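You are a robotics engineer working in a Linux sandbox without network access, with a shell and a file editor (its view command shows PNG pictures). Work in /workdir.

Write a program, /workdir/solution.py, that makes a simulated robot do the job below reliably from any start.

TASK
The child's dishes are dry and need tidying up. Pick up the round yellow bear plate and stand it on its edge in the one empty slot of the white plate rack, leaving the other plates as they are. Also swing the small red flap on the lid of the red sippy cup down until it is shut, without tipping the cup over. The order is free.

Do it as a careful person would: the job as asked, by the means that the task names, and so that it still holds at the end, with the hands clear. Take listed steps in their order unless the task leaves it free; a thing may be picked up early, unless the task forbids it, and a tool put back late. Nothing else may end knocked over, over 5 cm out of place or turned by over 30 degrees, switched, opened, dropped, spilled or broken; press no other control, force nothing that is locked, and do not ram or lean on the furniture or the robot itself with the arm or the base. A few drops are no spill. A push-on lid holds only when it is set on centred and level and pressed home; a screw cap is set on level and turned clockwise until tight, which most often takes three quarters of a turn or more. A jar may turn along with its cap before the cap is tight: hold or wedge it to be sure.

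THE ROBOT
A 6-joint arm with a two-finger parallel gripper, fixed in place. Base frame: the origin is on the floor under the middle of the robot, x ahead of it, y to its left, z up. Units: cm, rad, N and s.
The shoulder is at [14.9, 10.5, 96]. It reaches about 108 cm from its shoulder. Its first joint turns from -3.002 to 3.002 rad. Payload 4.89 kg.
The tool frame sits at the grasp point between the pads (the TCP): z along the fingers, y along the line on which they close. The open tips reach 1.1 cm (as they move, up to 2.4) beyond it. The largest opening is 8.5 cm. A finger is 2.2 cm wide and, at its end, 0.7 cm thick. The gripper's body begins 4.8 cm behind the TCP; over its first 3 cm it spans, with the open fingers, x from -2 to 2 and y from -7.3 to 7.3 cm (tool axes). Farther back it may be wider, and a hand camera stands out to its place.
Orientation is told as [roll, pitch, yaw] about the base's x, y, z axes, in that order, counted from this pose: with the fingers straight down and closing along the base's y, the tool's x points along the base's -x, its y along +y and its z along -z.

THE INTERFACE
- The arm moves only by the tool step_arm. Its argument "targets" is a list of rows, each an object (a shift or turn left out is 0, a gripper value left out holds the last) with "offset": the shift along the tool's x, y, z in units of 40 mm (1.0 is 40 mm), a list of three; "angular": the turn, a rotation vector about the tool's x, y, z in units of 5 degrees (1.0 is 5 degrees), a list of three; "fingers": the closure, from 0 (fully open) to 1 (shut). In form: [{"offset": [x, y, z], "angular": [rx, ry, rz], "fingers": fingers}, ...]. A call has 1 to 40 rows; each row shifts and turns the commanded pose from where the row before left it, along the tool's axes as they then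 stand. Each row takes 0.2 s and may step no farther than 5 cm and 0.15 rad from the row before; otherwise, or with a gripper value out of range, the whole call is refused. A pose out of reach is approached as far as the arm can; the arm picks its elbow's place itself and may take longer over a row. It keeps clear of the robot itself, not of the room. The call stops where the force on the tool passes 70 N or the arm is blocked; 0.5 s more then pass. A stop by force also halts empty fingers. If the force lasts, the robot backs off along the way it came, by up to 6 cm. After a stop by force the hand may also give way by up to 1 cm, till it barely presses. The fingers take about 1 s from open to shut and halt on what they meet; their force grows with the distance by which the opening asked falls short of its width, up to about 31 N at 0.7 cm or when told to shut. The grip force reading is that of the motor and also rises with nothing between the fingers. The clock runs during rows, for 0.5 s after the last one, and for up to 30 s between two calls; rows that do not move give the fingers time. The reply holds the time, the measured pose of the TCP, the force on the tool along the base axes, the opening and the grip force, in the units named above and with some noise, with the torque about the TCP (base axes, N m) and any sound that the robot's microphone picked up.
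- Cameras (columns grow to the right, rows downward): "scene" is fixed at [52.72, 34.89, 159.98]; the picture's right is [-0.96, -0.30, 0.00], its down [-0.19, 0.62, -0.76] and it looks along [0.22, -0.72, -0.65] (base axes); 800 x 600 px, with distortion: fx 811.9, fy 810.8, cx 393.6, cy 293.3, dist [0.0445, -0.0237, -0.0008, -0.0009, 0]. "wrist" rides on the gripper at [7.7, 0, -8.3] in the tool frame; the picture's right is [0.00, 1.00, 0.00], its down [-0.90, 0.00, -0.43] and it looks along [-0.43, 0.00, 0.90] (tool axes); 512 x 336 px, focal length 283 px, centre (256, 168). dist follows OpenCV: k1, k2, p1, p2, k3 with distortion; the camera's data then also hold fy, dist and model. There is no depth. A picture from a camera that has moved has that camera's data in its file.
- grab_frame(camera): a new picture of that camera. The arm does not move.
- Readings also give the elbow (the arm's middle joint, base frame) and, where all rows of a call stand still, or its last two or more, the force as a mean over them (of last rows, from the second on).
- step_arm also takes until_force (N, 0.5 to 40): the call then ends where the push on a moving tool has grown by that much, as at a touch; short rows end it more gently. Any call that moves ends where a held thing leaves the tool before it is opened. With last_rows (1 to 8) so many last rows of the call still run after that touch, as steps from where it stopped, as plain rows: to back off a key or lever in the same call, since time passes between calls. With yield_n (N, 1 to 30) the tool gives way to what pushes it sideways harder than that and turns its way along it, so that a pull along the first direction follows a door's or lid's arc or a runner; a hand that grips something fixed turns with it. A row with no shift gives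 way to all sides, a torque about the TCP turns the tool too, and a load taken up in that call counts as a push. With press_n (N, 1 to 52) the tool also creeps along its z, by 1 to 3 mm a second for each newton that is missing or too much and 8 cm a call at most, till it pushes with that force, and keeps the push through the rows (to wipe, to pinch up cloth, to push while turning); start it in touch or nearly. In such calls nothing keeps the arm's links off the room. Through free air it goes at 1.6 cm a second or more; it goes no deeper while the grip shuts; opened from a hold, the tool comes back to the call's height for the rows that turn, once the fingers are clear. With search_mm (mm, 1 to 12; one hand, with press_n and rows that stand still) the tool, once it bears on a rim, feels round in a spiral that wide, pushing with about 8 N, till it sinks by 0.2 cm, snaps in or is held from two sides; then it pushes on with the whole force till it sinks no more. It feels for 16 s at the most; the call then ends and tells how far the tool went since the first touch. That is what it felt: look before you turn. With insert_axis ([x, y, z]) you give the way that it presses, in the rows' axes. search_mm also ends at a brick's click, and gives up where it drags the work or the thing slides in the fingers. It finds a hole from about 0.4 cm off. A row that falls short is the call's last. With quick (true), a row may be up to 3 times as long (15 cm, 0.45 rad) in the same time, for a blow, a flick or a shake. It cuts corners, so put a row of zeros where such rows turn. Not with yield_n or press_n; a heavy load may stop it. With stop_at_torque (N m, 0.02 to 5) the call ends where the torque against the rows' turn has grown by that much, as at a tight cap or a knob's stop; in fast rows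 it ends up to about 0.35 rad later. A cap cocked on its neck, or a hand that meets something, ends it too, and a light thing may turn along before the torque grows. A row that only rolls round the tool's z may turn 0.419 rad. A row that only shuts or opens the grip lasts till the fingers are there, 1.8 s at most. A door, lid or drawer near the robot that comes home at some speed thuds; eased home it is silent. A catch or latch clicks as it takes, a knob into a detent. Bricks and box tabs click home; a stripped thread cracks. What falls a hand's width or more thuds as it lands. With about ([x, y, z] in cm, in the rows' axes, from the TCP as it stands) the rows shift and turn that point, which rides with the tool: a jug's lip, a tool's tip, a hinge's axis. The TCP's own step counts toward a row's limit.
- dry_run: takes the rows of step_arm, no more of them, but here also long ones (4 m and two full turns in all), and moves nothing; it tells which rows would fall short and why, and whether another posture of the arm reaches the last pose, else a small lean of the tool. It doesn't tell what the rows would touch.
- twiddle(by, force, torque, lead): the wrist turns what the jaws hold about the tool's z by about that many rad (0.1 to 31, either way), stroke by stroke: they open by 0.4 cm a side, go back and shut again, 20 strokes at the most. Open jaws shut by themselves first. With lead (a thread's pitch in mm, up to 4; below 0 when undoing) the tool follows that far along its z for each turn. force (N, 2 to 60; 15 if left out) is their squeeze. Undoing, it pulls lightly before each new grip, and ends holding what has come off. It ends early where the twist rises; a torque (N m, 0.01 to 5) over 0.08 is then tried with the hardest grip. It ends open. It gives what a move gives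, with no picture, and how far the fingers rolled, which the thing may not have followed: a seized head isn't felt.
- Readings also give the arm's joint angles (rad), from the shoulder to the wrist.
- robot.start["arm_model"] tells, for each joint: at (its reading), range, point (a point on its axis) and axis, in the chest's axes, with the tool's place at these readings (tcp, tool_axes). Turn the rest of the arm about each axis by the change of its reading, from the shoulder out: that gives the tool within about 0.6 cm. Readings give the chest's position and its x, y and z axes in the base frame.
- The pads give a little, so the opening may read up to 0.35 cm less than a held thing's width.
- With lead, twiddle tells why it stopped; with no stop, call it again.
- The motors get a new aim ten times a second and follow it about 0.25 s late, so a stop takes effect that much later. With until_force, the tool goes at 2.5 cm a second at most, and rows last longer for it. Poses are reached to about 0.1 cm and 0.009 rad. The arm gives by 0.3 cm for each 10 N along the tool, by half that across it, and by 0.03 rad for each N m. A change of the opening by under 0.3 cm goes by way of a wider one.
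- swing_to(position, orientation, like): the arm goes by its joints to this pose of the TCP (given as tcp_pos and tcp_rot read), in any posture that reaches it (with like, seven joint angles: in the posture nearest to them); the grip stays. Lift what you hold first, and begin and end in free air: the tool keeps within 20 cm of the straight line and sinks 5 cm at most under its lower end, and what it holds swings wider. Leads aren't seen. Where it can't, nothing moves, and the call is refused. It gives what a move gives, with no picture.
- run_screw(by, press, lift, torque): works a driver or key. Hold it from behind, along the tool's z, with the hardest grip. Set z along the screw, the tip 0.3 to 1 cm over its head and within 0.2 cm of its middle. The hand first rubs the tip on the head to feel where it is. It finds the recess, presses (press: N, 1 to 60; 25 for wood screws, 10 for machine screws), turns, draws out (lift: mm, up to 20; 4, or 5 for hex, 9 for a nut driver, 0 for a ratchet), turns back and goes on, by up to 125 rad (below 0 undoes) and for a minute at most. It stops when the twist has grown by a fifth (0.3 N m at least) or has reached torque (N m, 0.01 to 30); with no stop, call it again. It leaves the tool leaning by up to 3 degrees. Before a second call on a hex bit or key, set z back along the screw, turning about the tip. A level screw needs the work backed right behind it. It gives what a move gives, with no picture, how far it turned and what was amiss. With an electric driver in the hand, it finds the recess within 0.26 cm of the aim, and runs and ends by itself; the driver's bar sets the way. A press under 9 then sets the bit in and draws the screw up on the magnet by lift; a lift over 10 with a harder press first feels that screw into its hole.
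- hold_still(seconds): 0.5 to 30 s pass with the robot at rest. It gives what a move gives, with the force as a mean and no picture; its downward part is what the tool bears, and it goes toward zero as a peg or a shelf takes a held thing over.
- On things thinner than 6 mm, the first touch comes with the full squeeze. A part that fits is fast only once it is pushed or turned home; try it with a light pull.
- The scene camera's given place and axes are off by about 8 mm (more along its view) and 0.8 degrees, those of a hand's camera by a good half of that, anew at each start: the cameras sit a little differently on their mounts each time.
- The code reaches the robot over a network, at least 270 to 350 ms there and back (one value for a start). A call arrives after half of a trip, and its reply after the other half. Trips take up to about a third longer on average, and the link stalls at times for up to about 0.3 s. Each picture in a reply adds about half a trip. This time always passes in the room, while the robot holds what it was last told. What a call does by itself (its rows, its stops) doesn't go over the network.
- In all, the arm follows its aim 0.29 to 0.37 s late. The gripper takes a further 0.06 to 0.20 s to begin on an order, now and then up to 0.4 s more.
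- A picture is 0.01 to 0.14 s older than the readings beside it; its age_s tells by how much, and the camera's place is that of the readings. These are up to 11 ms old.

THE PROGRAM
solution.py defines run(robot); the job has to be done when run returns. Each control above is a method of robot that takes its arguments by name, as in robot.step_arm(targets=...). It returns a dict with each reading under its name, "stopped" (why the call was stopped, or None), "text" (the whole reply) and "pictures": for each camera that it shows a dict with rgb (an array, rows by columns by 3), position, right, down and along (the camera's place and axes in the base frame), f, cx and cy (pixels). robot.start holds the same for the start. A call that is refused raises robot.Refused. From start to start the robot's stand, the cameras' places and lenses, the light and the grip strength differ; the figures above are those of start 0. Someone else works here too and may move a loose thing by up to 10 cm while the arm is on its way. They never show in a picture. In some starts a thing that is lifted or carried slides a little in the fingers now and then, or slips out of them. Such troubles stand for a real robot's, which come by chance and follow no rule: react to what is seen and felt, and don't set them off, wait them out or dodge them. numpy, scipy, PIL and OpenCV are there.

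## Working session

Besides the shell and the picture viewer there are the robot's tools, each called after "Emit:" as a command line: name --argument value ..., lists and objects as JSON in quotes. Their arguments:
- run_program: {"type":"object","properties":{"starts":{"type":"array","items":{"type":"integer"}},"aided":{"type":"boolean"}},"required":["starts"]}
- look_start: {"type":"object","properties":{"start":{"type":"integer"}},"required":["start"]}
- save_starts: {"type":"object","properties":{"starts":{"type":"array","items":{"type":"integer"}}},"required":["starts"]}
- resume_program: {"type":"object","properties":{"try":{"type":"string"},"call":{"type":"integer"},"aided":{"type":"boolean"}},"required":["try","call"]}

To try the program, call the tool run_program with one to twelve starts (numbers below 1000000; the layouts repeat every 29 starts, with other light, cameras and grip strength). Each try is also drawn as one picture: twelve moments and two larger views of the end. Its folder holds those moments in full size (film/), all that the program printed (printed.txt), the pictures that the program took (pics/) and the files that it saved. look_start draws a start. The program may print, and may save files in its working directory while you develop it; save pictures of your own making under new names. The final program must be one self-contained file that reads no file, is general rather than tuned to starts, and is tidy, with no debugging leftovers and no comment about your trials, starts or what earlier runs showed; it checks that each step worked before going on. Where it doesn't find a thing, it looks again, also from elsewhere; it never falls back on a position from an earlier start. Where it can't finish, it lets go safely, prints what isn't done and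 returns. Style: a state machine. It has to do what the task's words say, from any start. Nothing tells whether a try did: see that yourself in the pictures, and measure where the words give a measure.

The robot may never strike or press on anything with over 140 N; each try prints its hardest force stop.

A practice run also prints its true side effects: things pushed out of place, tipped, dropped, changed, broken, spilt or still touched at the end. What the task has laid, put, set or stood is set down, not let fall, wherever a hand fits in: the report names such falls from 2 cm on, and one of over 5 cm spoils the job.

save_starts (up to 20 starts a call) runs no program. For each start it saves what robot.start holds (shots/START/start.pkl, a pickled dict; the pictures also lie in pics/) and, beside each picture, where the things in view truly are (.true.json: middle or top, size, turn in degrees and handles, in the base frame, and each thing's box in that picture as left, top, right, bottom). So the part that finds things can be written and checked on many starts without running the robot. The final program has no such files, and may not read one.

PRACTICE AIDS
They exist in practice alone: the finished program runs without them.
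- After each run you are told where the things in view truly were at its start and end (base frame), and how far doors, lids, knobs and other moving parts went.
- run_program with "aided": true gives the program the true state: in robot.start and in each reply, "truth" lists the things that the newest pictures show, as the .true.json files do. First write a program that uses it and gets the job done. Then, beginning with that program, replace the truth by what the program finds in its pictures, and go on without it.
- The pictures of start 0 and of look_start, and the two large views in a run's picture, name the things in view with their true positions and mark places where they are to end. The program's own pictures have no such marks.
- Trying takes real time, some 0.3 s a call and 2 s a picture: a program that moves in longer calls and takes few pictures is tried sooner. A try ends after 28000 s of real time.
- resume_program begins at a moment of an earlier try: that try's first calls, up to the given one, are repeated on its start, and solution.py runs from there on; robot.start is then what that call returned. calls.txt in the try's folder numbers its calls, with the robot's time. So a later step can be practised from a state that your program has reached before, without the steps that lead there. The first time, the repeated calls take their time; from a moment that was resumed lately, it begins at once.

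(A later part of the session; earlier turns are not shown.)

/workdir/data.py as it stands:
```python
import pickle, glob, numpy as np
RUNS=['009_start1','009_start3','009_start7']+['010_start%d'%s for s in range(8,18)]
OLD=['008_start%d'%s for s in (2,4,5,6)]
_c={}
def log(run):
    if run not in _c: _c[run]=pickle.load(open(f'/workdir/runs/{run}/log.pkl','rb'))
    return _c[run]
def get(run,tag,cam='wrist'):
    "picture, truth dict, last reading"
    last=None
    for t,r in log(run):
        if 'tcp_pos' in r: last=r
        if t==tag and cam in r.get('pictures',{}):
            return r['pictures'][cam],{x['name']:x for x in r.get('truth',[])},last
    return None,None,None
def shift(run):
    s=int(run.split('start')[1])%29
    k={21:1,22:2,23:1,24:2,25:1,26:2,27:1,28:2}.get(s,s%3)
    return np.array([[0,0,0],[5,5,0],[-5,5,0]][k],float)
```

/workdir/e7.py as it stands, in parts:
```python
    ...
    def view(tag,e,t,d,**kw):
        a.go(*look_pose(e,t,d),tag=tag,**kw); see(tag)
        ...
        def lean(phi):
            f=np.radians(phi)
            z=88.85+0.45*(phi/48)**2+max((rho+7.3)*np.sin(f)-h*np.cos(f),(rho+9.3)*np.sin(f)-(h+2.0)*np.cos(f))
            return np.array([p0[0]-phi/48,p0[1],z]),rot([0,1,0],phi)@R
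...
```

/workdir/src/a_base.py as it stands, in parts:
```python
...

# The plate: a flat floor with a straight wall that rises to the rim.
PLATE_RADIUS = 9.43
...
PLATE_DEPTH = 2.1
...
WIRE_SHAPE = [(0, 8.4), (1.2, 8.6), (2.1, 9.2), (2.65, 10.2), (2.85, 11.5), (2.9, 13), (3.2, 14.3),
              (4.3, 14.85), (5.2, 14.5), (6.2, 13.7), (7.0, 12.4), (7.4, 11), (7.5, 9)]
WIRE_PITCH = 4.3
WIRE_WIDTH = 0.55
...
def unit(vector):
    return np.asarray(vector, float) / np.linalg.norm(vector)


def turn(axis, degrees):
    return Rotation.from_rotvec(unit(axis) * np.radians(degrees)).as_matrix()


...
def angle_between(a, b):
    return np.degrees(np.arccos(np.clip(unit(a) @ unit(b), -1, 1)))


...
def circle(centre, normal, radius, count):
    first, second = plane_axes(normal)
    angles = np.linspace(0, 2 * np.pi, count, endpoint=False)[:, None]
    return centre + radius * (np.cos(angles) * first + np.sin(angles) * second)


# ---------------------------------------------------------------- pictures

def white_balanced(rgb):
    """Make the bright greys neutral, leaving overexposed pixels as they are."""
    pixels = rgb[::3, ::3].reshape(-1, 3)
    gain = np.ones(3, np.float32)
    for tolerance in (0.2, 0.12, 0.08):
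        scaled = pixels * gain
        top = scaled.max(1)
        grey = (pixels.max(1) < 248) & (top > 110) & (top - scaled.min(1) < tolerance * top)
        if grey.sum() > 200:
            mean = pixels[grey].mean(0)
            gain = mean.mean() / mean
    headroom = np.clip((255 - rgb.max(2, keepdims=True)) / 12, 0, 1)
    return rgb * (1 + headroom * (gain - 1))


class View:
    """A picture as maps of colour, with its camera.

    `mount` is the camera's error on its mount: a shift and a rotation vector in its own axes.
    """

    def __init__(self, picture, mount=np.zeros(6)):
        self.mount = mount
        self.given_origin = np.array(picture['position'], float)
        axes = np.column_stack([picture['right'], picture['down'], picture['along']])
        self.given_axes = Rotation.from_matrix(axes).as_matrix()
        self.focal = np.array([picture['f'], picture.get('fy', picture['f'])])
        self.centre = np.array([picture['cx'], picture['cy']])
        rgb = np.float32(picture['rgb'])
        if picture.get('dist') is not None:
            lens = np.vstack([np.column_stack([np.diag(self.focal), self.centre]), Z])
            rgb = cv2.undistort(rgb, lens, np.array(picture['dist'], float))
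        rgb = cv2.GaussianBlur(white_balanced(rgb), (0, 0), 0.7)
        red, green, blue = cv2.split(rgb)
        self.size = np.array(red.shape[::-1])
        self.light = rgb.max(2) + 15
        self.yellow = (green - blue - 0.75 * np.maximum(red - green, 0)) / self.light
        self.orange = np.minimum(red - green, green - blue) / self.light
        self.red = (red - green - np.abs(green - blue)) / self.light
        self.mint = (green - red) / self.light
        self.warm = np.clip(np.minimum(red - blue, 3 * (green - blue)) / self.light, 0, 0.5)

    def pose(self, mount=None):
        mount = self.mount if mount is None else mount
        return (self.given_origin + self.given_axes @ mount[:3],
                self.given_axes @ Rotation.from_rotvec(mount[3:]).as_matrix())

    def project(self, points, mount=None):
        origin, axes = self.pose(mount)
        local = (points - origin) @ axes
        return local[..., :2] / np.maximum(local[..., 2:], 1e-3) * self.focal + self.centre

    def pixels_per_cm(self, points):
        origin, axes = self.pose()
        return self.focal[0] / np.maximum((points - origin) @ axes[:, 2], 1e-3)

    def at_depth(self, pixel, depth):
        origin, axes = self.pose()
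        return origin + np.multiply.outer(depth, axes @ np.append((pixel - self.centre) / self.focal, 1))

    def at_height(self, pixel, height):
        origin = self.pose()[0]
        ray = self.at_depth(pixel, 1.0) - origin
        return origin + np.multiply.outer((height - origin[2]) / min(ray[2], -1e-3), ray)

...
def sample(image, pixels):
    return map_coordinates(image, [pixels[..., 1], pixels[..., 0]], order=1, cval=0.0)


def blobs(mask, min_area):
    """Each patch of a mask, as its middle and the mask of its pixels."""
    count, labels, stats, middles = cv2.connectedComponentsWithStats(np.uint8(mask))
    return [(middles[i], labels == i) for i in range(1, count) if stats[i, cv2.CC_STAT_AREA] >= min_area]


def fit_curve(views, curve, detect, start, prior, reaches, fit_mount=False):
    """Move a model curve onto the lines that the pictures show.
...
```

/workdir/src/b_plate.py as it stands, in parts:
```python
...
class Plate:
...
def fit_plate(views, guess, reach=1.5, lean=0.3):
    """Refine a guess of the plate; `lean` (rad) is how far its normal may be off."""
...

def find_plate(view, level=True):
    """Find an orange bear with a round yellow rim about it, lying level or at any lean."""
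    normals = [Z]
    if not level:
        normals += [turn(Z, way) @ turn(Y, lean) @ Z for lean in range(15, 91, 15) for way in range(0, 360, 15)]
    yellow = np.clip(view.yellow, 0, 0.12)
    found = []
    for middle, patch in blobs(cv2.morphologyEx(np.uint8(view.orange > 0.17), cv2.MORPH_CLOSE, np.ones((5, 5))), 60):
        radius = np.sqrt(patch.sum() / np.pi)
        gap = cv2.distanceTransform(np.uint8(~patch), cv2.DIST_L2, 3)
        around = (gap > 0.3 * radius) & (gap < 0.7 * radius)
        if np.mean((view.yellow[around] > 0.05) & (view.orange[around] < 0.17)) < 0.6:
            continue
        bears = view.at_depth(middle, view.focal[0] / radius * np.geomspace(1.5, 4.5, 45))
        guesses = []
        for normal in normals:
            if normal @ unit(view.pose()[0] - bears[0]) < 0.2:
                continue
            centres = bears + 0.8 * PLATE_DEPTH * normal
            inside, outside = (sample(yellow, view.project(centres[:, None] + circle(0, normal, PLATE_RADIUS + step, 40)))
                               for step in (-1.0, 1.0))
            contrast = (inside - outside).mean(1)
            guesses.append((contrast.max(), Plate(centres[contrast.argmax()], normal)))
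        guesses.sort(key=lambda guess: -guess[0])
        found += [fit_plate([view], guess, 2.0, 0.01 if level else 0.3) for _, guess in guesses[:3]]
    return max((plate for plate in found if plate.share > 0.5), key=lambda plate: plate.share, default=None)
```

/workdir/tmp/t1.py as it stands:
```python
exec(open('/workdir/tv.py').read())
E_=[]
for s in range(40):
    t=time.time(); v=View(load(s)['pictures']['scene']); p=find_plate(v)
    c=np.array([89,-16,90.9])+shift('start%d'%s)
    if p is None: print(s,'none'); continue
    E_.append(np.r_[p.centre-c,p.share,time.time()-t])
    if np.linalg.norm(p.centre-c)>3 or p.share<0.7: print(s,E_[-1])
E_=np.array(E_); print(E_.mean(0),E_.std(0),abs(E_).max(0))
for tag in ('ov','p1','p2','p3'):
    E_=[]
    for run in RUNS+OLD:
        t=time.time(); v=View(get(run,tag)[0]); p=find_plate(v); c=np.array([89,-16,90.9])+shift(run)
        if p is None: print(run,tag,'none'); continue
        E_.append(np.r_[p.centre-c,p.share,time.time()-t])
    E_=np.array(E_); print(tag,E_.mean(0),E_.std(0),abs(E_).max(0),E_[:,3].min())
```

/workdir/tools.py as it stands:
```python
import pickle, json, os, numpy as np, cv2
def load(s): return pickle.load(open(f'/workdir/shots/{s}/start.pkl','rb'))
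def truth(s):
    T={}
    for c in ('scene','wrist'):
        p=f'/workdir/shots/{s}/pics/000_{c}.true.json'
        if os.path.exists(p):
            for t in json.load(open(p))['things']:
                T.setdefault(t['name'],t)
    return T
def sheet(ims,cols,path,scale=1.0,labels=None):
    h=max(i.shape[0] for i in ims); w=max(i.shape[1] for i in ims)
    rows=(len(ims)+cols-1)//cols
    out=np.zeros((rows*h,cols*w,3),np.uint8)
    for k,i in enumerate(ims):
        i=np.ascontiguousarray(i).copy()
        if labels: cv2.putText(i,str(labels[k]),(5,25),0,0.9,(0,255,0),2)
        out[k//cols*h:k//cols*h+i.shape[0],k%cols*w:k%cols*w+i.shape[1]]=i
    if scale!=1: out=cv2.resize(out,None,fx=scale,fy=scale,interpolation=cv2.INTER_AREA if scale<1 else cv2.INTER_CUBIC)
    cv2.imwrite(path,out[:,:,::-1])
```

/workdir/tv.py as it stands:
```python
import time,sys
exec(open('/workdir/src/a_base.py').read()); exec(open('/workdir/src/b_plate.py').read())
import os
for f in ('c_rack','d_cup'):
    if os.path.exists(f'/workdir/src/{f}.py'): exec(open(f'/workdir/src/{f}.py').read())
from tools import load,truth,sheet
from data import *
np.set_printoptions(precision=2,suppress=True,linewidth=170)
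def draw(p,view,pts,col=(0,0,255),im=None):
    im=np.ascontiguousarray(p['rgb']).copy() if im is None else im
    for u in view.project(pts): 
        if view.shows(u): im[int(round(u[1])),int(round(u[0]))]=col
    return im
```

View /workdir/tmp/c.png

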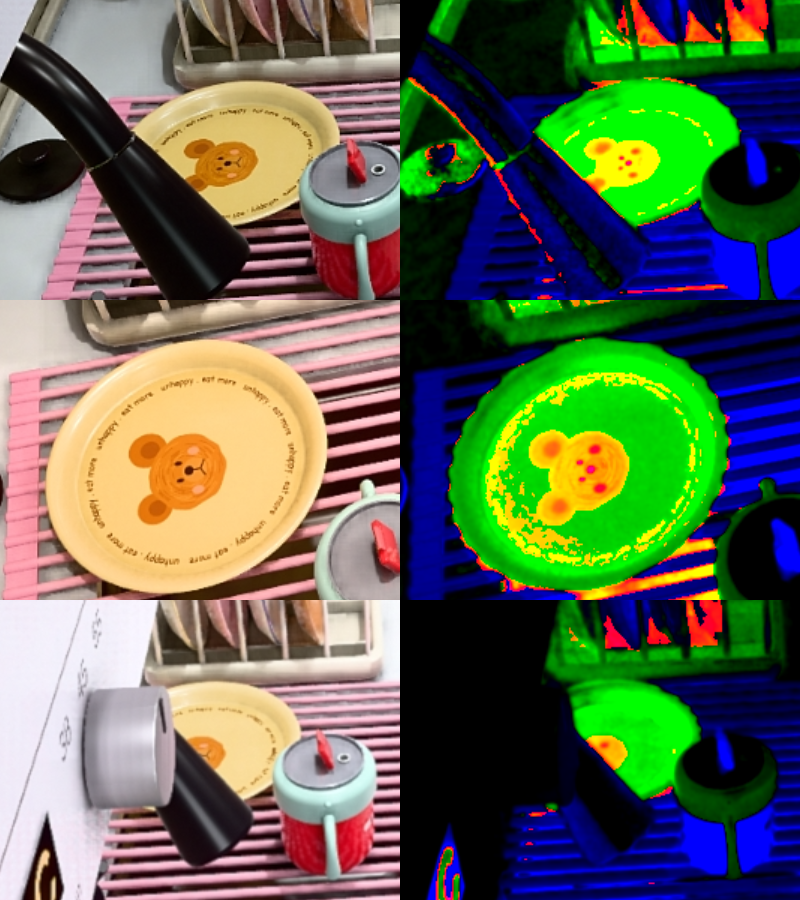

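```bash
cd /workdir && python - <<'E'
s=open('src/a_base.py').read()
s=s.replace("for tolerance in (0.2, 0.12, 0.08):","for tolerance in (0.3, 0.15, 0.08):")
s=s.replace("""            mean = pixels[grey].mean(0)
            gain = mean.mean() / mean""","""            gain = np.median(pixels[grey].mean(1, keepdims=True) / pixels[grey], axis=0)""")
open('src/a_base.py','w').write(s)
s=open('src/b_plate.py').read()
i=s.index("def find_plate")
s=s[:i]+'''def find_bears(view):
    """Orange patches on yellow, each as its middle and its radius in pixels."""
    bears = []
    for threshold in (0.28, 0.22, 0.16):
        orange = cv2.morphologyEx(np.uint8(view.orange > threshold), cv2.MORPH_CLOSE, np.ones((5, 5)))
        for middle, patch in blobs(orange, 100):
            radius = np.sqrt(patch.sum() / np.pi)
            if any(np.linalg.norm(middle - other) < size and radius < 1.3 * size for other, size in bears):
                continue
            gap = cv2.distanceTransform(np.uint8(~patch), cv2.DIST_L2, 3)
            around = (gap > 0.3 * radius) & (gap < 0.7 * radius)
            if around.any() and np.mean((view.yellow[around] > 0.05) & (view.orange[around] < threshold)) > 0.6:
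                bears.append((middle, radius))
    return bears


def find_plate(view, level=True):
    """Find a bear with a round yellow rim about it, lying level or at any lean."""
    normals = [Z]
    if not level:
        normals += [turn(Z, way) @ turn(Y, lean) @ Z for lean in range(15, 91, 15) for way in range(0, 360, 15)]
    yellow = np.clip(view.yellow, 0, 0.12)
    found = []
    for middle, radius in find_bears(view):
        bears = view.at_depth(middle, view.focal[0] / radius * np.geomspace(1.5, 4.5, 45))
        guesses = []
        for normal in normals:
            if normal @ unit(view.pose()[0] - bears[0]) > 0.2:
                centres = bears + 0.8 * PLATE_DEPTH * normal
                inside, outside = (sample(yellow, view.project(centres[:, None] + circle(0, normal, size, 40)))
                                   for size in (PLATE_RADIUS - 1, PLATE_RADIUS + 1))
                contrast = (inside - outside).mean(1)
                guesses.append((contrast.max(), Plate(centres[contrast.argmax()], normal)))
        guesses.sort(key=lambda guess: -guess[0])
        found += [fit_plate([view], guess, 2.0, 0.01 if level else 0.3)
                  for contrast, guess in guesses[:3] if contrast > 0.03]
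    found = [plate for plate in found if plate.share > 0.55 and within_reach(plate.centre)]
    return max(found, key=lambda plate: plate.share, default=None)
'''
open('src/b_plate.py','w').write(s)
s=open('src/a_base.py').read()
s=s.replace('''

# ---------------------------------------------------------------- pictures''','''

def within_reach(point):
    return np.linalg.norm(point - SHOULDER) < ARM_REACH + 10


# ---------------------------------------------------------------- pictures''')
s=s.replace('''# The plate: a flat''','''SHOULDER = np.array([14.9, 10.5, 96.0])
ARM_REACH = 108.0

# The plate: a flat''')
open('src/a_base.py','w').write(s)
E
python tmp/t1.py
cat > src/c_rack.py <<'E'


# ---------------------------------------------------------------- seeing the rack

@dataclass
class Slot:
    origin: np.ndarray  # on the counter, under the middle of the slot
    yaw: float          # of the way across the slot, from its front wire to its back wire
    share: float = 0.0  # of the wires that was seen


def slot_wires(count=60):
    """The front and the back wire of a slot, in the slot's own axes."""
    half = np.array(WIRE_SHAPE, float)
    knots = np.vstack([half[:0:-1] * [-1, 1], half])
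    run = np.r_[0, np.cumsum(np.linalg.norm(np.diff(knots, axis=0), axis=1))]
    wire = CubicSpline(run, knots)(np.linspace(0, run[-1], count))
    return [np.column_stack([np.full(count, side * WIRE_PITCH / 2), wire[::side]]) for side in (-1, 1)]


def wire_ridge(view, points, lines):
    """Score where a pale wire crosses the warm colour of a plate."""
    warm = sample(view.warm, lines)
    slope = gaussian_filter1d(warm, 1.5, axis=1, order=1)
    half = int(round(np.median(view.pixels_per_cm(points)) * WIRE_WIDTH))
    edges = np.minimum(-np.roll(slope, half, axis=1), np.roll(slope, -half, axis=1))
    flanks = np.minimum(np.roll(warm, half + 4, axis=1), np.roll(warm, -half - 4, axis=1))
    return np.where(flanks - warm > 0.06, np.maximum(edges, 0), 0)


def fit_slot(views, guess, reach=1.2, rise=2.0, fit_mount=False):
    """Refine a guess of the slot; `rise` is how far its height may be off."""
    wires = np.vstack(slot_wires())
    values, mount, share = fit_curve(views, lambda v: v[:3] + wires @ turn(Z, v[3]).T, wire_ridge,
                                     np.r_[guess.origin, guess.yaw], [3, 3, rise, 10],
                                     [reach, reach / 2, 0.4, 0.25], fit_mount)
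    return Slot(values[:3], values[3], share), mount


def find_slot(view, counter):
    """Find two neighbouring wires with no plate between them, on a counter of about this height."""
    thin = cv2.morphologyEx(view.warm, cv2.MORPH_BLACKHAT, cv2.getStructuringElement(cv2.MORPH_ELLIPSE, (13, 13)))
    thin = np.clip(thin - 0.05, 0, 0.15)
    rows, columns = np.nonzero(thin[::2, ::2] > 0.08)
    if not len(rows):
        return None
    thin = cv2.GaussianBlur(thin, (0, 0), 1.2)
    dip = np.array([WIRE_PITCH / 2, *WIRE_SHAPE[0]])
    wires = np.vstack(slot_wires(25)) - dip
    guesses = []
    for height in counter + np.array([-2.0, 0.0, 2.0]):
        dips = np.array([view.at_height(pixel, height + dip[2]) for pixel in 2 * np.column_stack([columns, rows])])
        for yaw in range(-48, 49, 8):
            score = sample(thin, view.project(dips[:, None] + wires @ turn(Z, yaw).T)).mean(1)
            guesses.append((score.max(), Slot(dips[score.argmax()] - turn(Z, yaw) @ dip, yaw)))
    guesses.sort(key=lambda guess: -guess[0])
    found = [fit_slot([view], guess)[0] for _, guess in guesses[:4]]
    found = [slot for slot in found if slot.share > 0.25 and within_reach(slot.origin)]
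    return max(found, key=lambda slot: slot.share, default=None)
E
cat > tmp/t3.py <<'E'
exec(open('/workdir/tv.py').read())
E_=[];ims=[]
for run in RUNS+OLD:
    o=np.array([74.7,-35.9,88])+shift(run)
    t=time.time(); v=View(get(run,'ov')[0]); s=find_slot(v,88.5); t=time.time()-t
    if s is None: print(run,'none'); continue
    V=[View(get(run,k)[0]) for k in('r1','r2','r3')]
    f,m=fit_slot(V,s,1.5,fit_mount=True)
    V2=[View(get(run,k)[0],m) for k in('p1','p2')]
    c=np.array([89,-16,90.9])+shift(run)
    pl=fit_plate(V2,Plate(c+0.5,Z),lean=0.01)
    print(run,s.origin-o,round(s.yaw,1),round(s.share,2),round(t,1),'|',f.origin-o,round(f.yaw,1),round(f.share,2),m[:3],np.degrees(m[3:]),'|',pl.centre-c)
    E_.append(np.r_[f.origin-o,f.yaw,pl.centre-c])
    if len(ims)<6:
        for k,v in zip(('r1','r2','r3'),V):
            v.mount=m; ims.append(draw(get(run,k)[0],v,f.origin+np.vstack(slot_wires(100))@turn(Z,f.yaw).T)[60:290,130:380])
E_=np.array(E_); print(E_.mean(0),E_.std(0))
sheet(ims,3,'tmp/c.png',2)
E
python tmp/t3.py
```

```text
11 [-0.45  0.76  2.91  0.88  0.42]
12 [-2.27 -1.54 -1.12  0.58  0.48]
23 [-1.74 -0.28 -3.61  0.85  0.38]
33 [-1.57  2.1   1.47  0.74  0.3 ]
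37 [0.85 2.   2.1  0.97 0.28]
39 none
[-0.21  0.04 -0.    0.89  0.4 ] [0.96 1.18 1.26 0.09 0.09] [2.27 2.59 3.61 1.   0.59]
ov [-0.3  -0.19 -0.26  1.    0.1 ] [0.47 0.32 0.42 0.   0.01] [1.24 0.96 1.04 1.   0.13] 0.9916666666666667
p1 [-0.1  -0.18  0.02  0.96  0.09] [0.3  0.32 0.54 0.01 0.02] [0.57 1.01 0.98 0.98 0.15] 0.9416666666666667
p2 [-0.18 -0.2  -0.02  0.96  0.08] [0.36 0.38 0.44 0.06 0.01] [0.89 0.96 0.81 1.   0.12] 0.75
p3 [-0.12 -0.17 -0.08  0.76  0.1 ] [0.35 0.35 0.45 0.1  0.01] [0.79 0.95 0.83 0.89 0.12] 0.5583333333333333
009_start1 [-0.55 -0.34  0.41] 0.2 0.81 0.3 | [-0.03 -0.02  0.07] 0.2 0.86 [0.2  0.19 0.9 ] [-0.19 -0.04  0.19] | [-0.27 -0.18 -0.09]
009_start3 [ 0.47 -0.47 -0.61] -0.4 0.82 1.0 | [ 0.12 -0.01  0.02] -0.1 0.87 [ 0.02 -0.07 -0.68] [ 0.03  0.16 -0.12] | [-0.22 -0.2   0.01]
009_start7 [ 0.01 -0.57  0.4 ] -0.0 0.82 0.4 | [ 0.02 -0.05  0.04] 0.1 0.85 [ 0.35 -0.18  0.44] [0.06 0.07 0.  ] | [-0.3  -0.23 -0.02]
010_start8 [-0.7  -0.05  0.48] -0.1 0.66 0.6 | [-0.04 -0.02  0.11] -0.1 0.85 [-0.1   0.18  0.62] [-0.17  0.03  0.11] | [-0.32 -0.19 -0.06]
010_start9 [ 0.34  0.02 -0.91] 0.3 0.88 0.7 | [ 0.02 -0.02  0.04] 0.1 0.87 [-0.27  0.19 -0.69] [-0.18 -0.19  0.22] | [-0.27 -0.16 -0.05]
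010_start10 [-0.58 -0.86 -0.42] -0.0 0.79 0.7 | [ 0.03 -0.01  0.15] 0.2 0.85 [ 0.51  0.72 -0.02] [-0.28  0.25 -0.07] | [-0.32 -0.14  0.11]
010_start11 [-0.03 -0.22 -0.2 ] 0.1 0.69 0.8 | [0.   0.02 0.06] 0.3 0.86 [ 0.14  0.12 -0.06] [-0.02 -0.04 -0.04] | [-0.31 -0.12 -0.01]
010_start12 [-0.15 -0.37 -0.1 ] -0.6 0.85 1.2 | [-0.02 -0.    0.1 ] -0.5 0.85 [0.07 0.24 0.01] [ 0.23  0.05 -0.22] | [-0.36 -0.14  0.04]
010_start13 [ 0.8  -0.08 -1.01] -0.2 0.84 0.9 | [ 0.06 -0.03  0.04] -0.0 0.86 [-0.08  0.16 -1.  ] [ 0.23 -0.1  -0.03] | [-0.2  -0.14 -0.08]
010_start14 [ 0.05 -0.14 -0.61] -0.2 0.68 0.5 | [ 0.08 -0.01  0.  ] 0.1 0.85 [-0.09  0.08 -0.38] [-0.25  0.02  0.01] | [-0.22 -0.15 -0.02]
010_start15 [ 0.63 -0.53 -0.31] -0.1 0.82 0.5 | [ 0.08  0.   -0.01] 0.1 0.88 [ 0.16 -0.18 -0.53] [0.22 0.2  0.05] | [-0.23 -0.16 -0.03]
010_start16 [ 0.22 -0.54  0.29] -0.1 0.8 0.3 | [ 0.01 -0.06  0.12] 0.0 0.85 [ 0.1  -0.4   0.14] [-0.19  0.19  0.25] | [-0.19 -0.24  0.06]
010_start17 [ 0.07  0.17 -0.9 ] -0.2 0.68 0.4 | [ 0.05 -0.04 -0.01] -0.2 0.86 [-0.34  0.28 -0.69] [-0.11 -0.09  0.02] | [-0.24 -0.15 -0.1 ]
008_start2 [-0.31 -0.23 -0.07] -0.4 0.7 0.5 | [-0.03 -0.01  0.07] -0.3 0.86 [ 0.04 -0.03 -0.01] [-0.32  0.01 -0.01] | [-0.35 -0.18 -0.05]
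008_start4 [ 0.08 -0.   -0.25] -0.2 0.81 0.4 | [0.06 0.02 0.04] -0.2 0.86 [-0.36  0.14 -0.3 ] [-0.06  0.1   0.15] | [-0.24 -0.14  0.03]
008_start5 [ 0.38 -0.29 -0.62] -1.0 0.68 0.4 | [ 0.01 -0.02  0.11] -0.4 0.87 [ 0.18 -0.12 -0.47] [ 0.09 -0.08 -0.5 ] | [-0.31 -0.18 -0.01]
008_start6 [ 0.61 -1.06 -0.23] -0.4 0.82 0.5 | [ 0.16 -0.02  0.03] -0.0 0.86 [ 0.47 -0.33 -0.47] [ 0.07  0.38 -0.16] | [-0.17 -0.19 -0.01]
[ 0.03 -0.02  0.06 -0.04 -0.27 -0.17 -0.02] [0.05 0.02 0.05 0.21 0.06 0.03 0.05]
```

View /workdir/tmp/c.png

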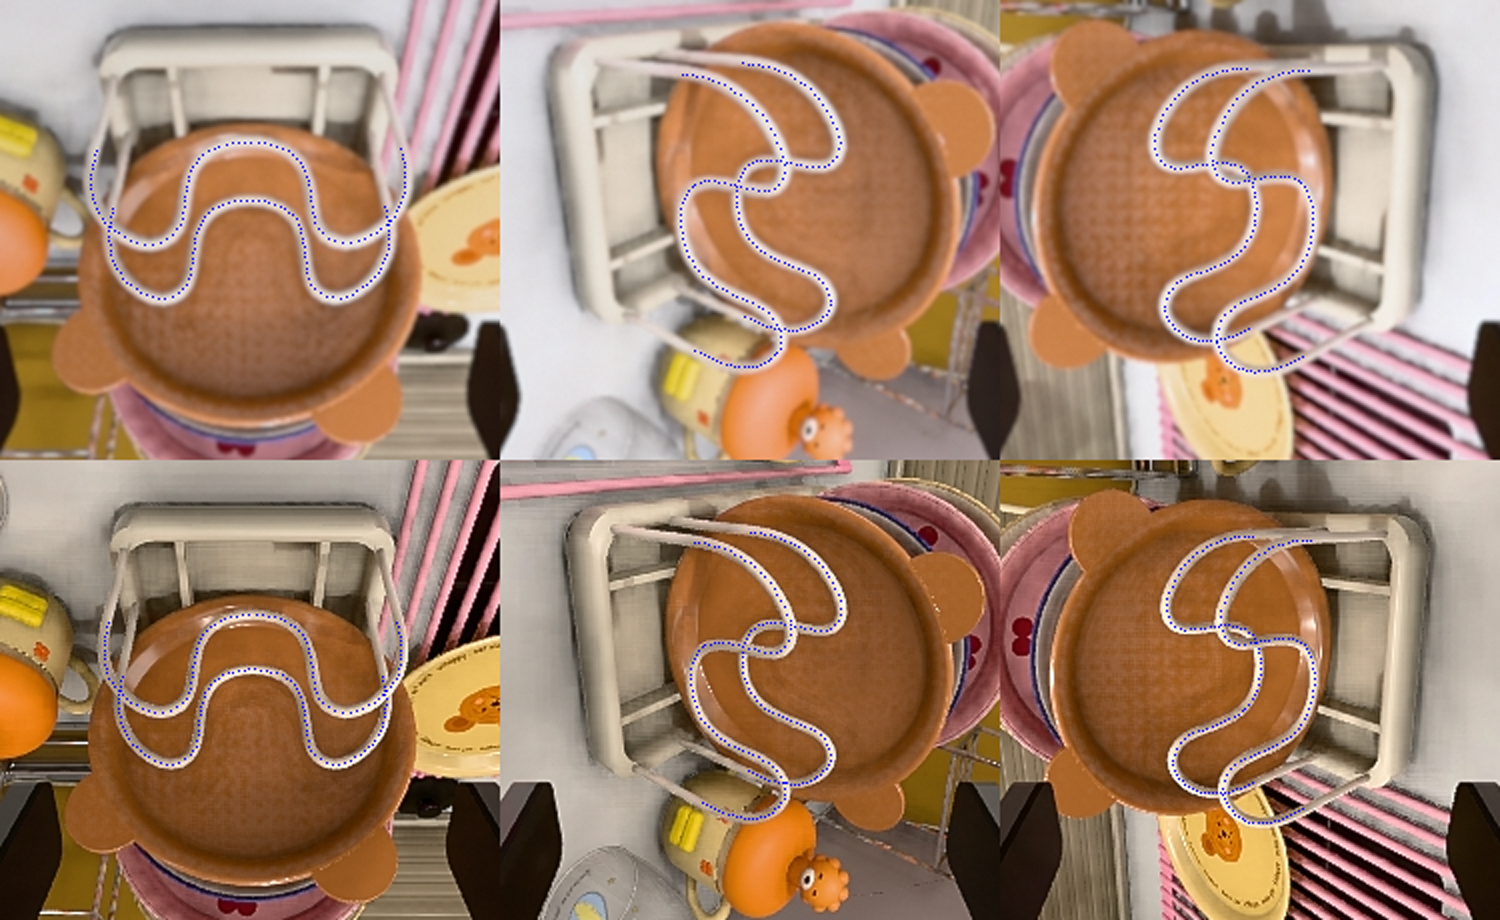

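```bash
cd /workdir && python - <<'E'
s=open('src/a_base.py').read()
i=s.index("def white_balanced"); j=s.index("class View:")
s=s[:i]+'''def grey_gain(picture):
    """The gain for each colour that makes a picture's bright greys neutral."""
    pixels = np.float32(picture['rgb'][::3, ::3]).reshape(-1, 3)
    gain = np.ones(3, np.float32)
    for tolerance in (0.3, 0.15, 0.08):
        scaled = pixels * gain
        top = scaled.max(1)
        grey = (pixels.max(1) < 248) & (top > 110) & (top - scaled.min(1) < tolerance * top)
        if grey.sum() > 200:
            gain = np.median(pixels[grey].mean(1, keepdims=True) / pixels[grey], axis=0)
    return gain


'''+s[j:]
s=s.replace("def __init__(self, picture, mount=np.zeros(6)):","def __init__(self, picture, gain, mount):")
s=s.replace("""        rgb = cv2.GaussianBlur(white_balanced(rgb), (0, 0), 0.7)
""","""        headroom = np.clip((255 - rgb.max(2, keepdims=True)) / 12, 0, 1)
        rgb = cv2.GaussianBlur(rgb * (1 + headroom * (gain - 1)), (0, 0), 0.7)
""")
open('src/a_base.py','w').write(s)
E
cat >> tv.py <<'E'
import pickle
MF='/workdir/tmp/mounts.pkl'; MOUNT=pickle.load(open(MF,'rb')) if os.path.exists(MF) else {}
def V(run,tag,cal=True):
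    g=grey_gain(get(run,'ov')[0])
    if cal and run not in MOUNT:
        MOUNT[run]=fit_slot([V(run,k,False) for k in('r1','r2','r3')],Slot(np.array([74.7,-35.9,88])+shift(run),0),1.5,fit_mount=True)[1]
        pickle.dump(MOUNT,open(MF,'wb'))
    return View(get(run,tag)[0],g,MOUNT[run] if cal else np.zeros(6))
def toolR(r): return Rotation.from_euler('xyz',r['tcp_rot']).as_matrix()@np.diag([-1.,1,-1])
E
cat > tmp/t4.py <<'E'
exec(open('/workdir/tv.py').read())
for tag in ('ov','p1','p2','p3'):
    E_=[]
    for run in RUNS+OLD:
        p=find_plate(V(run,tag)); c=np.array([89,-16,90.9])+shift(run)
        if p is None: print(run,tag,'none'); continue
        E_.append(np.r_[p.centre-c,p.share])
    E_=np.array(E_); print(tag,E_.mean(0),E_.std(0),E_[:,3].min())
n0=np.array([0,-np.cos(np.radians(42)),-np.sin(np.radians(42))]); c0=np.array([0,-5.4,8.0])+n0
ims=[]
for tag in ('shut','lifted','high','rolled','over','half','seat','c1','c2'):
    E_=[]
    for run in RUNS:
        p,T,r=get(run,tag); R=toolR(r); tcp=np.array(r['tcp_pos']); v=V(run,tag)
        if 'yellow bear plate' not in T: continue
        t=T['yellow bear plate']
        if tag[0]=='c': g=Plate(np.array([74.2,-35.9,99])+shift(run),turn(Y,4)@-X)
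        else: g=Plate(tcp+R@c0,R@n0)
        f=fit_plate([v],g,2.0,0.15)
        e=f.centre-f.normal*1.0-t['centre']
        E_.append(np.r_[R.T@e if tag[0]!='c' else e,angle_between(f.normal,Z)-(t['tilt'] if t['tilt']<90 else 90),np.degrees((R.T@f.normal)[0]),f.share])
        if run in('010_start12',) and tag in('lifted','over','seat','c1'): ims.append(draw(p,v,circle(f.centre,f.normal,PLATE_RADIUS,300)))
    E_=np.array(E_); print(tag,len(E_),E_.mean(0),E_.std(0),E_[:,-1].min())
sheet(ims,2,'tmp/c.png',1.5)
E
python tmp/t4.py
```

```text
ov [-0.34 -0.07 -0.03  1.  ] [0.09 0.1  0.18 0.  ] 0.9916666666666667
p1 [-0.32 -0.14  0.24  0.97] [0.07 0.04 0.09 0.01] 0.9416666666666667
p2 [-0.47 -0.23  0.15  0.99] [0.08 0.04 0.07 0.01] 0.95
p3 [-0.35 -0.21  0.03  0.78] [0.06 0.04 0.05 0.07] 0.65
shut 13 [ 0.2   0.19 -0.24  0.63  0.14  0.64] [0.06 0.03 0.11 0.25 0.25 0.05] 0.5333333333333333
lifted 13 [ 0.17  0.26 -0.12 -0.52  0.23  0.69] [0.08 0.13 0.48 0.8  0.36 0.06] 0.5666666666666667
high 13 [ 0.16  0.29 -0.34 -0.41  0.31  0.68] [0.05 0.05 0.09 0.24 0.33 0.06] 0.575
rolled 13 [ 0.17  0.33 -0.2  -0.29  0.29  0.7 ] [0.06 0.04 0.13 0.38 0.37 0.05] 0.5916666666666667
over 10 [ 0.16  0.37 -0.31 -0.29  0.07  0.64] [0.06 0.11 0.22 0.27 0.44 0.05] 0.5666666666666667/workdir/tmp/t4.py:23: RuntimeWarning: Mean of empty slice.
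  E_=np.array(E_); print(tag,len(E_),E_.mean(0),E_.std(0),E_[:,-1].min())
numpy/_core/_methods.py:144: RuntimeWarning: invalid value encountered in scalar divide
  ret = ret.dtype.type(ret / rcount)
numpy/_core/_methods.py:222: RuntimeWarning: Degrees of freedom <= 0 for slice
  ret = _var(a, axis=axis, dtype=dtype, out=out, ddof=ddof,
numpy/_core/_methods.py:180: RuntimeWarning: invalid value encountered in divide
  arrmean = um.true_divide(arrmean, div, out=arrmean,
numpy/_core/_methods.py:214: RuntimeWarning: invalid value encountered in scalar divide
  ret = ret.dtype.type(ret / rcount)
Traceback (most recent call last):
  File "/workdir/tmp/t4.py", line 23, in <module>
    E_=np.array(E_); print(tag,len(E_),E_.mean(0),E_.std(0),E_[:,-1].min())
                                                            ~~^^^^^^
IndexError: too many indices for array: array is 1-dimensional, but 2 were indexed
```

View /workdir/tmp/c.png

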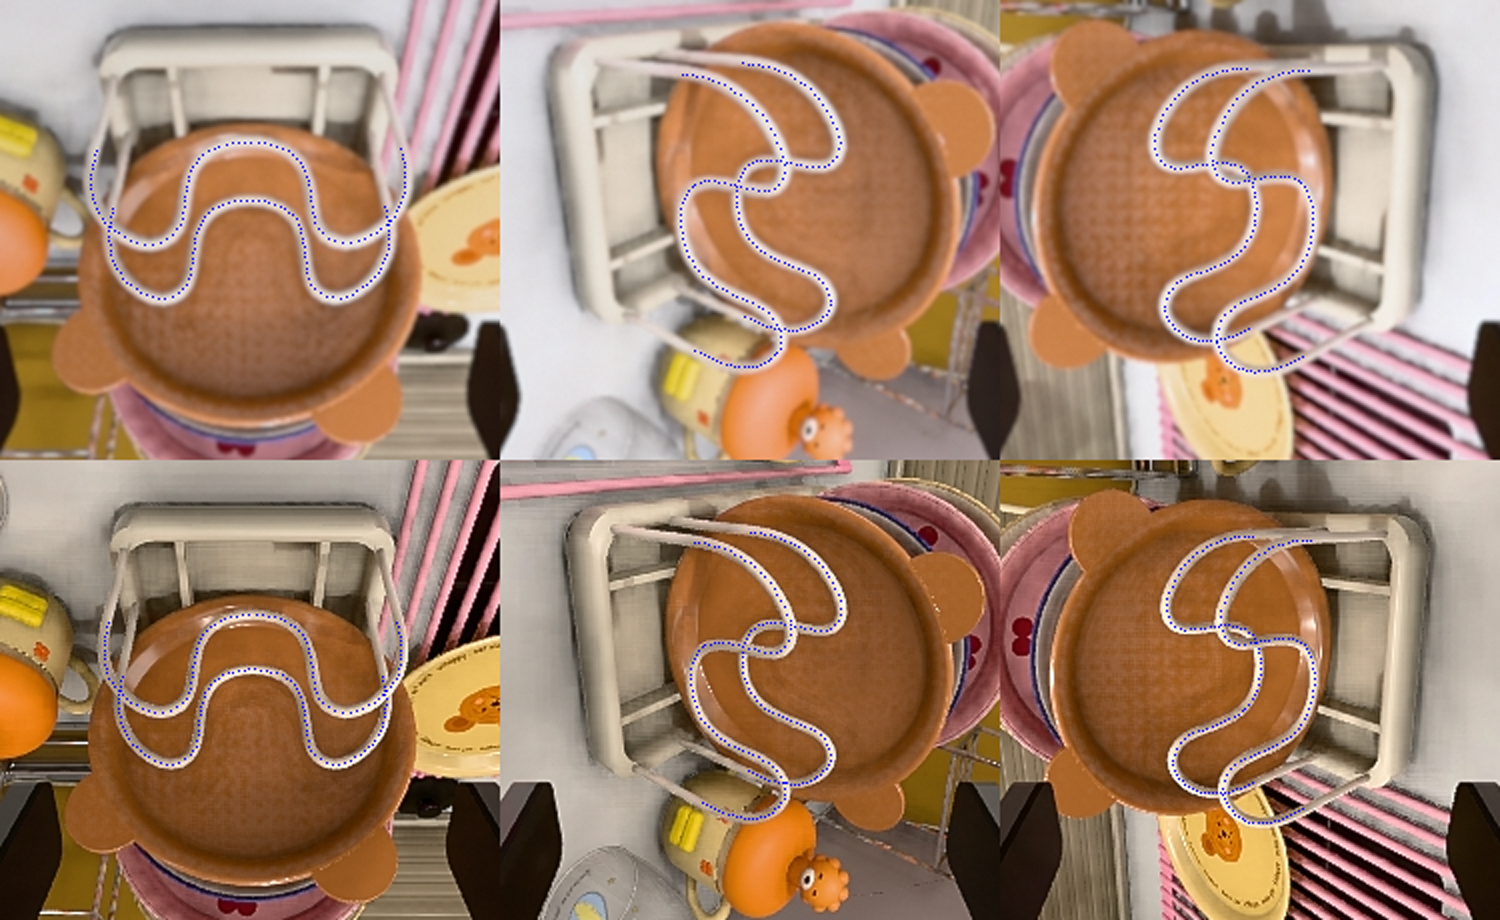

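```bash
cd /workdir && cat > tmp/t4.py <<'E'
exec(open('/workdir/tv.py').read())
n0=np.array([0,-np.cos(np.radians(42)),-np.sin(np.radians(42))]); c0=np.array([0,-5.4,8.0])+n0
ims=[];lab=[]
for tag in ('lifted','over','half','seat','c1','c2'):
    E_=[]
    for run in RUNS:
        p,T,r=get(run,tag); R=toolR(r); tcp=np.array(r['tcp_pos']); v=V(run,tag)
        if tag[0]=='c': g=Plate(np.array([74.2,-35.9,99])+shift(run),turn(Y,4)@-X)
        else: g=Plate(tcp+R@c0,R@n0)
        f=fit_plate([v],g,2.0,0.15)
        e=R.T@(f.centre-f.normal-tcp) if tag[0]!='c' else f.centre-f.normal-shift(run)
        E_.append(np.r_[e,angle_between(f.normal,Z),np.degrees(f.normal[1]),f.share])
    E_=np.array(E_); print(tag); print(E_.T)
    d=np.linalg.norm(E_[:,:3]-np.median(E_[:,:3],0),axis=1); run=RUNS[d.argmax()]
    p,T,r=get(run,tag); R=toolR(r); tcp=np.array(r['tcp_pos']); v=V(run,tag)
    g=Plate(np.array([74.2,-35.9,99])+shift(run),turn(Y,4)@-X) if tag[0]=='c' else Plate(tcp+R@c0,R@n0)
    f=fit_plate([v],g,2.0,0.15)
    ims.append(draw(p,v,circle(f.centre,f.normal,PLATE_RADIUS,400))); lab.append(run[9:]+tag)
sheet(ims,3,'tmp/c.png',1.1,lab)
E
python tmp/t4.py
```

```text
lifted
[[ 0.1   0.24  0.22  0.37  0.13  0.26  0.03  0.3   0.24  0.05  0.13  0.23  0.29]
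 [-5.07 -4.97 -5.15 -4.99 -5.04 -5.08 -5.11 -5.1  -5.08 -5.06 -5.06 -5.09 -5.56]
 [ 7.71  8.26  7.71  7.59  7.8   7.68  7.82  7.76  7.85  7.99  7.83  7.64  9.71]
 [48.93 49.27 48.54 49.05 48.62 48.69 48.55 48.11 48.84 48.58 48.73 48.48 45.83]
 [ 0.08 -1.28 -0.19 -1.14  0.13 -0.29  0.42 -0.3  -0.77 -0.33 -0.03  0.23 -0.11]
 [ 0.65  0.77  0.67  0.64  0.68  0.63  0.74  0.68  0.73  0.68  0.79  0.71  0.57]]
over
[[ 0.16  0.27  0.18  0.35  0.09  0.24  0.1   0.36  0.21  0.08  0.15  0.22  0.12]
 [-5.12 -5.02 -5.16 -5.03 -5.19 -5.01 -5.12 -5.34 -5.16 -5.06 -5.06 -5.05 -4.8 ]
 [ 7.62  8.33  8.26  7.59  8.69  7.81  7.69  9.16  7.88  8.05  7.82  7.53  7.94]
 [90.06 89.44 89.68 89.52 89.08 89.52 89.67 87.81 89.5  89.45 89.56 89.65 90.34]
 [ 0.14  0.91  0.46  1.11 -0.14  0.29 -0.44  0.24  0.91 -0.05  0.12 -0.06 -1.08]
 [ 0.59  0.72  0.61  0.59  0.66  0.57  0.64  0.69  0.67  0.67  0.78  0.69  0.59]]
half
[[ 0.21  0.27  0.18  0.36  0.01  0.25  0.05  0.5   0.24  0.11  0.16  0.17  0.18]
 [-5.11 -5.05 -5.14 -5.03 -4.78 -5.04 -5.11 -5.23 -5.11 -5.07 -5.11 -5.05 -5.13]
 [ 7.61  8.32  8.3   7.54  7.11  7.76  7.74  8.13  7.98  8.01  7.83  7.63  8.76]
 [89.92 89.43 89.38 89.96 91.04 90.03 89.41 90.32 89.45 89.41 89.55 89.49 88.9 ]
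 [-0.25  0.96 -0.11  1.07  0.57 -0.02 -0.31  1.93  0.45  0.02  0.   -0.13 -0.05]
 [ 0.57  0.62  0.63  0.57  0.47  0.56  0.64  0.45  0.63  0.6   0.72  0.69  0.62]]
seat
[[ 0.64  0.02  0.26  0.7   0.09  0.2   0.24  0.02  0.19  0.12  0.11  0.26  0.22]
 [-4.99 -4.81 -5.56 -4.95 -5.14 -5.08 -5.2  -5.16 -5.16 -5.13 -5.08 -5.31 -5.19]
 [ 7.6   7.62  9.64  7.83  8.74  8.35  8.75  8.02  7.95  8.07  7.77  8.89  9.45]
 [90.73 92.84 87.28 89.9  88.88 89.46 88.74 91.02 89.8  88.89 89.45 87.94 88.23]
 [-3.07 -1.69 -0.65 -2.18 -0.88 -0.4  -2.99 -1.25  0.69  0.07  0.72 -2.15 -1.34]
 [ 0.28  0.41  0.5   0.29  0.47  0.38  0.42  0.3   0.53  0.47  0.51  0.49  0.42]]
c1
[[ 75.11  75.28  75.16  75.04  75.26  75.22  75.2   74.73  75.21  75.21  75.24  75.13  75.18]
 [-35.97 -35.96 -35.98 -35.94 -35.97 -35.87 -35.87 -35.96 -36.   -35.94 -35.91 -35.98 -35.96]
 [ 99.22  99.16  99.25  99.31  99.22  99.39  99.31  99.18  99.26  99.18  99.13  99.38  99.22]
 [ 84.92  86.05  86.02  85.23  86.61  86.22  86.    81.34  86.39  85.06  85.23  86.06  85.95]
 [ -0.35   0.65  -0.49  -0.01  -0.13  -0.11  -0.4    0.34   0.18  -0.1    0.18  -0.12   0.29]
 [  0.86   0.72   0.91   0.93   0.87   0.74   0.82   0.78   0.78   0.87   0.75   0.93   0.86]]
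c2
[[ 75.08  75.29  75.16  75.04  75.25  75.27  75.16  74.73  75.25  75.16  75.21  75.11  75.15]
 [-35.72 -35.69 -35.69 -35.65 -35.72 -35.69 -35.68 -35.66 -35.74 -35.7  -35.68 -35.65 -35.71]
 [ 99.2   99.21  99.25  99.29  99.24  99.4   99.29  99.15  99.23  99.18  99.19  99.35  99.18]
 [ 85.33  86.57  86.63  85.38  86.84  86.25  86.73  81.69  86.69  85.24  85.64  86.62  85.89]
 [ -0.15   0.52  -0.01   0.12  -0.1    0.49  -0.3    0.26   0.73  -0.27  -0.19  -0.17   0.33]
 [  0.82   0.7    0.84   0.9    0.87   0.75   0.77   0.64   0.7    0.84   0.74   0.91   0.86]]
```

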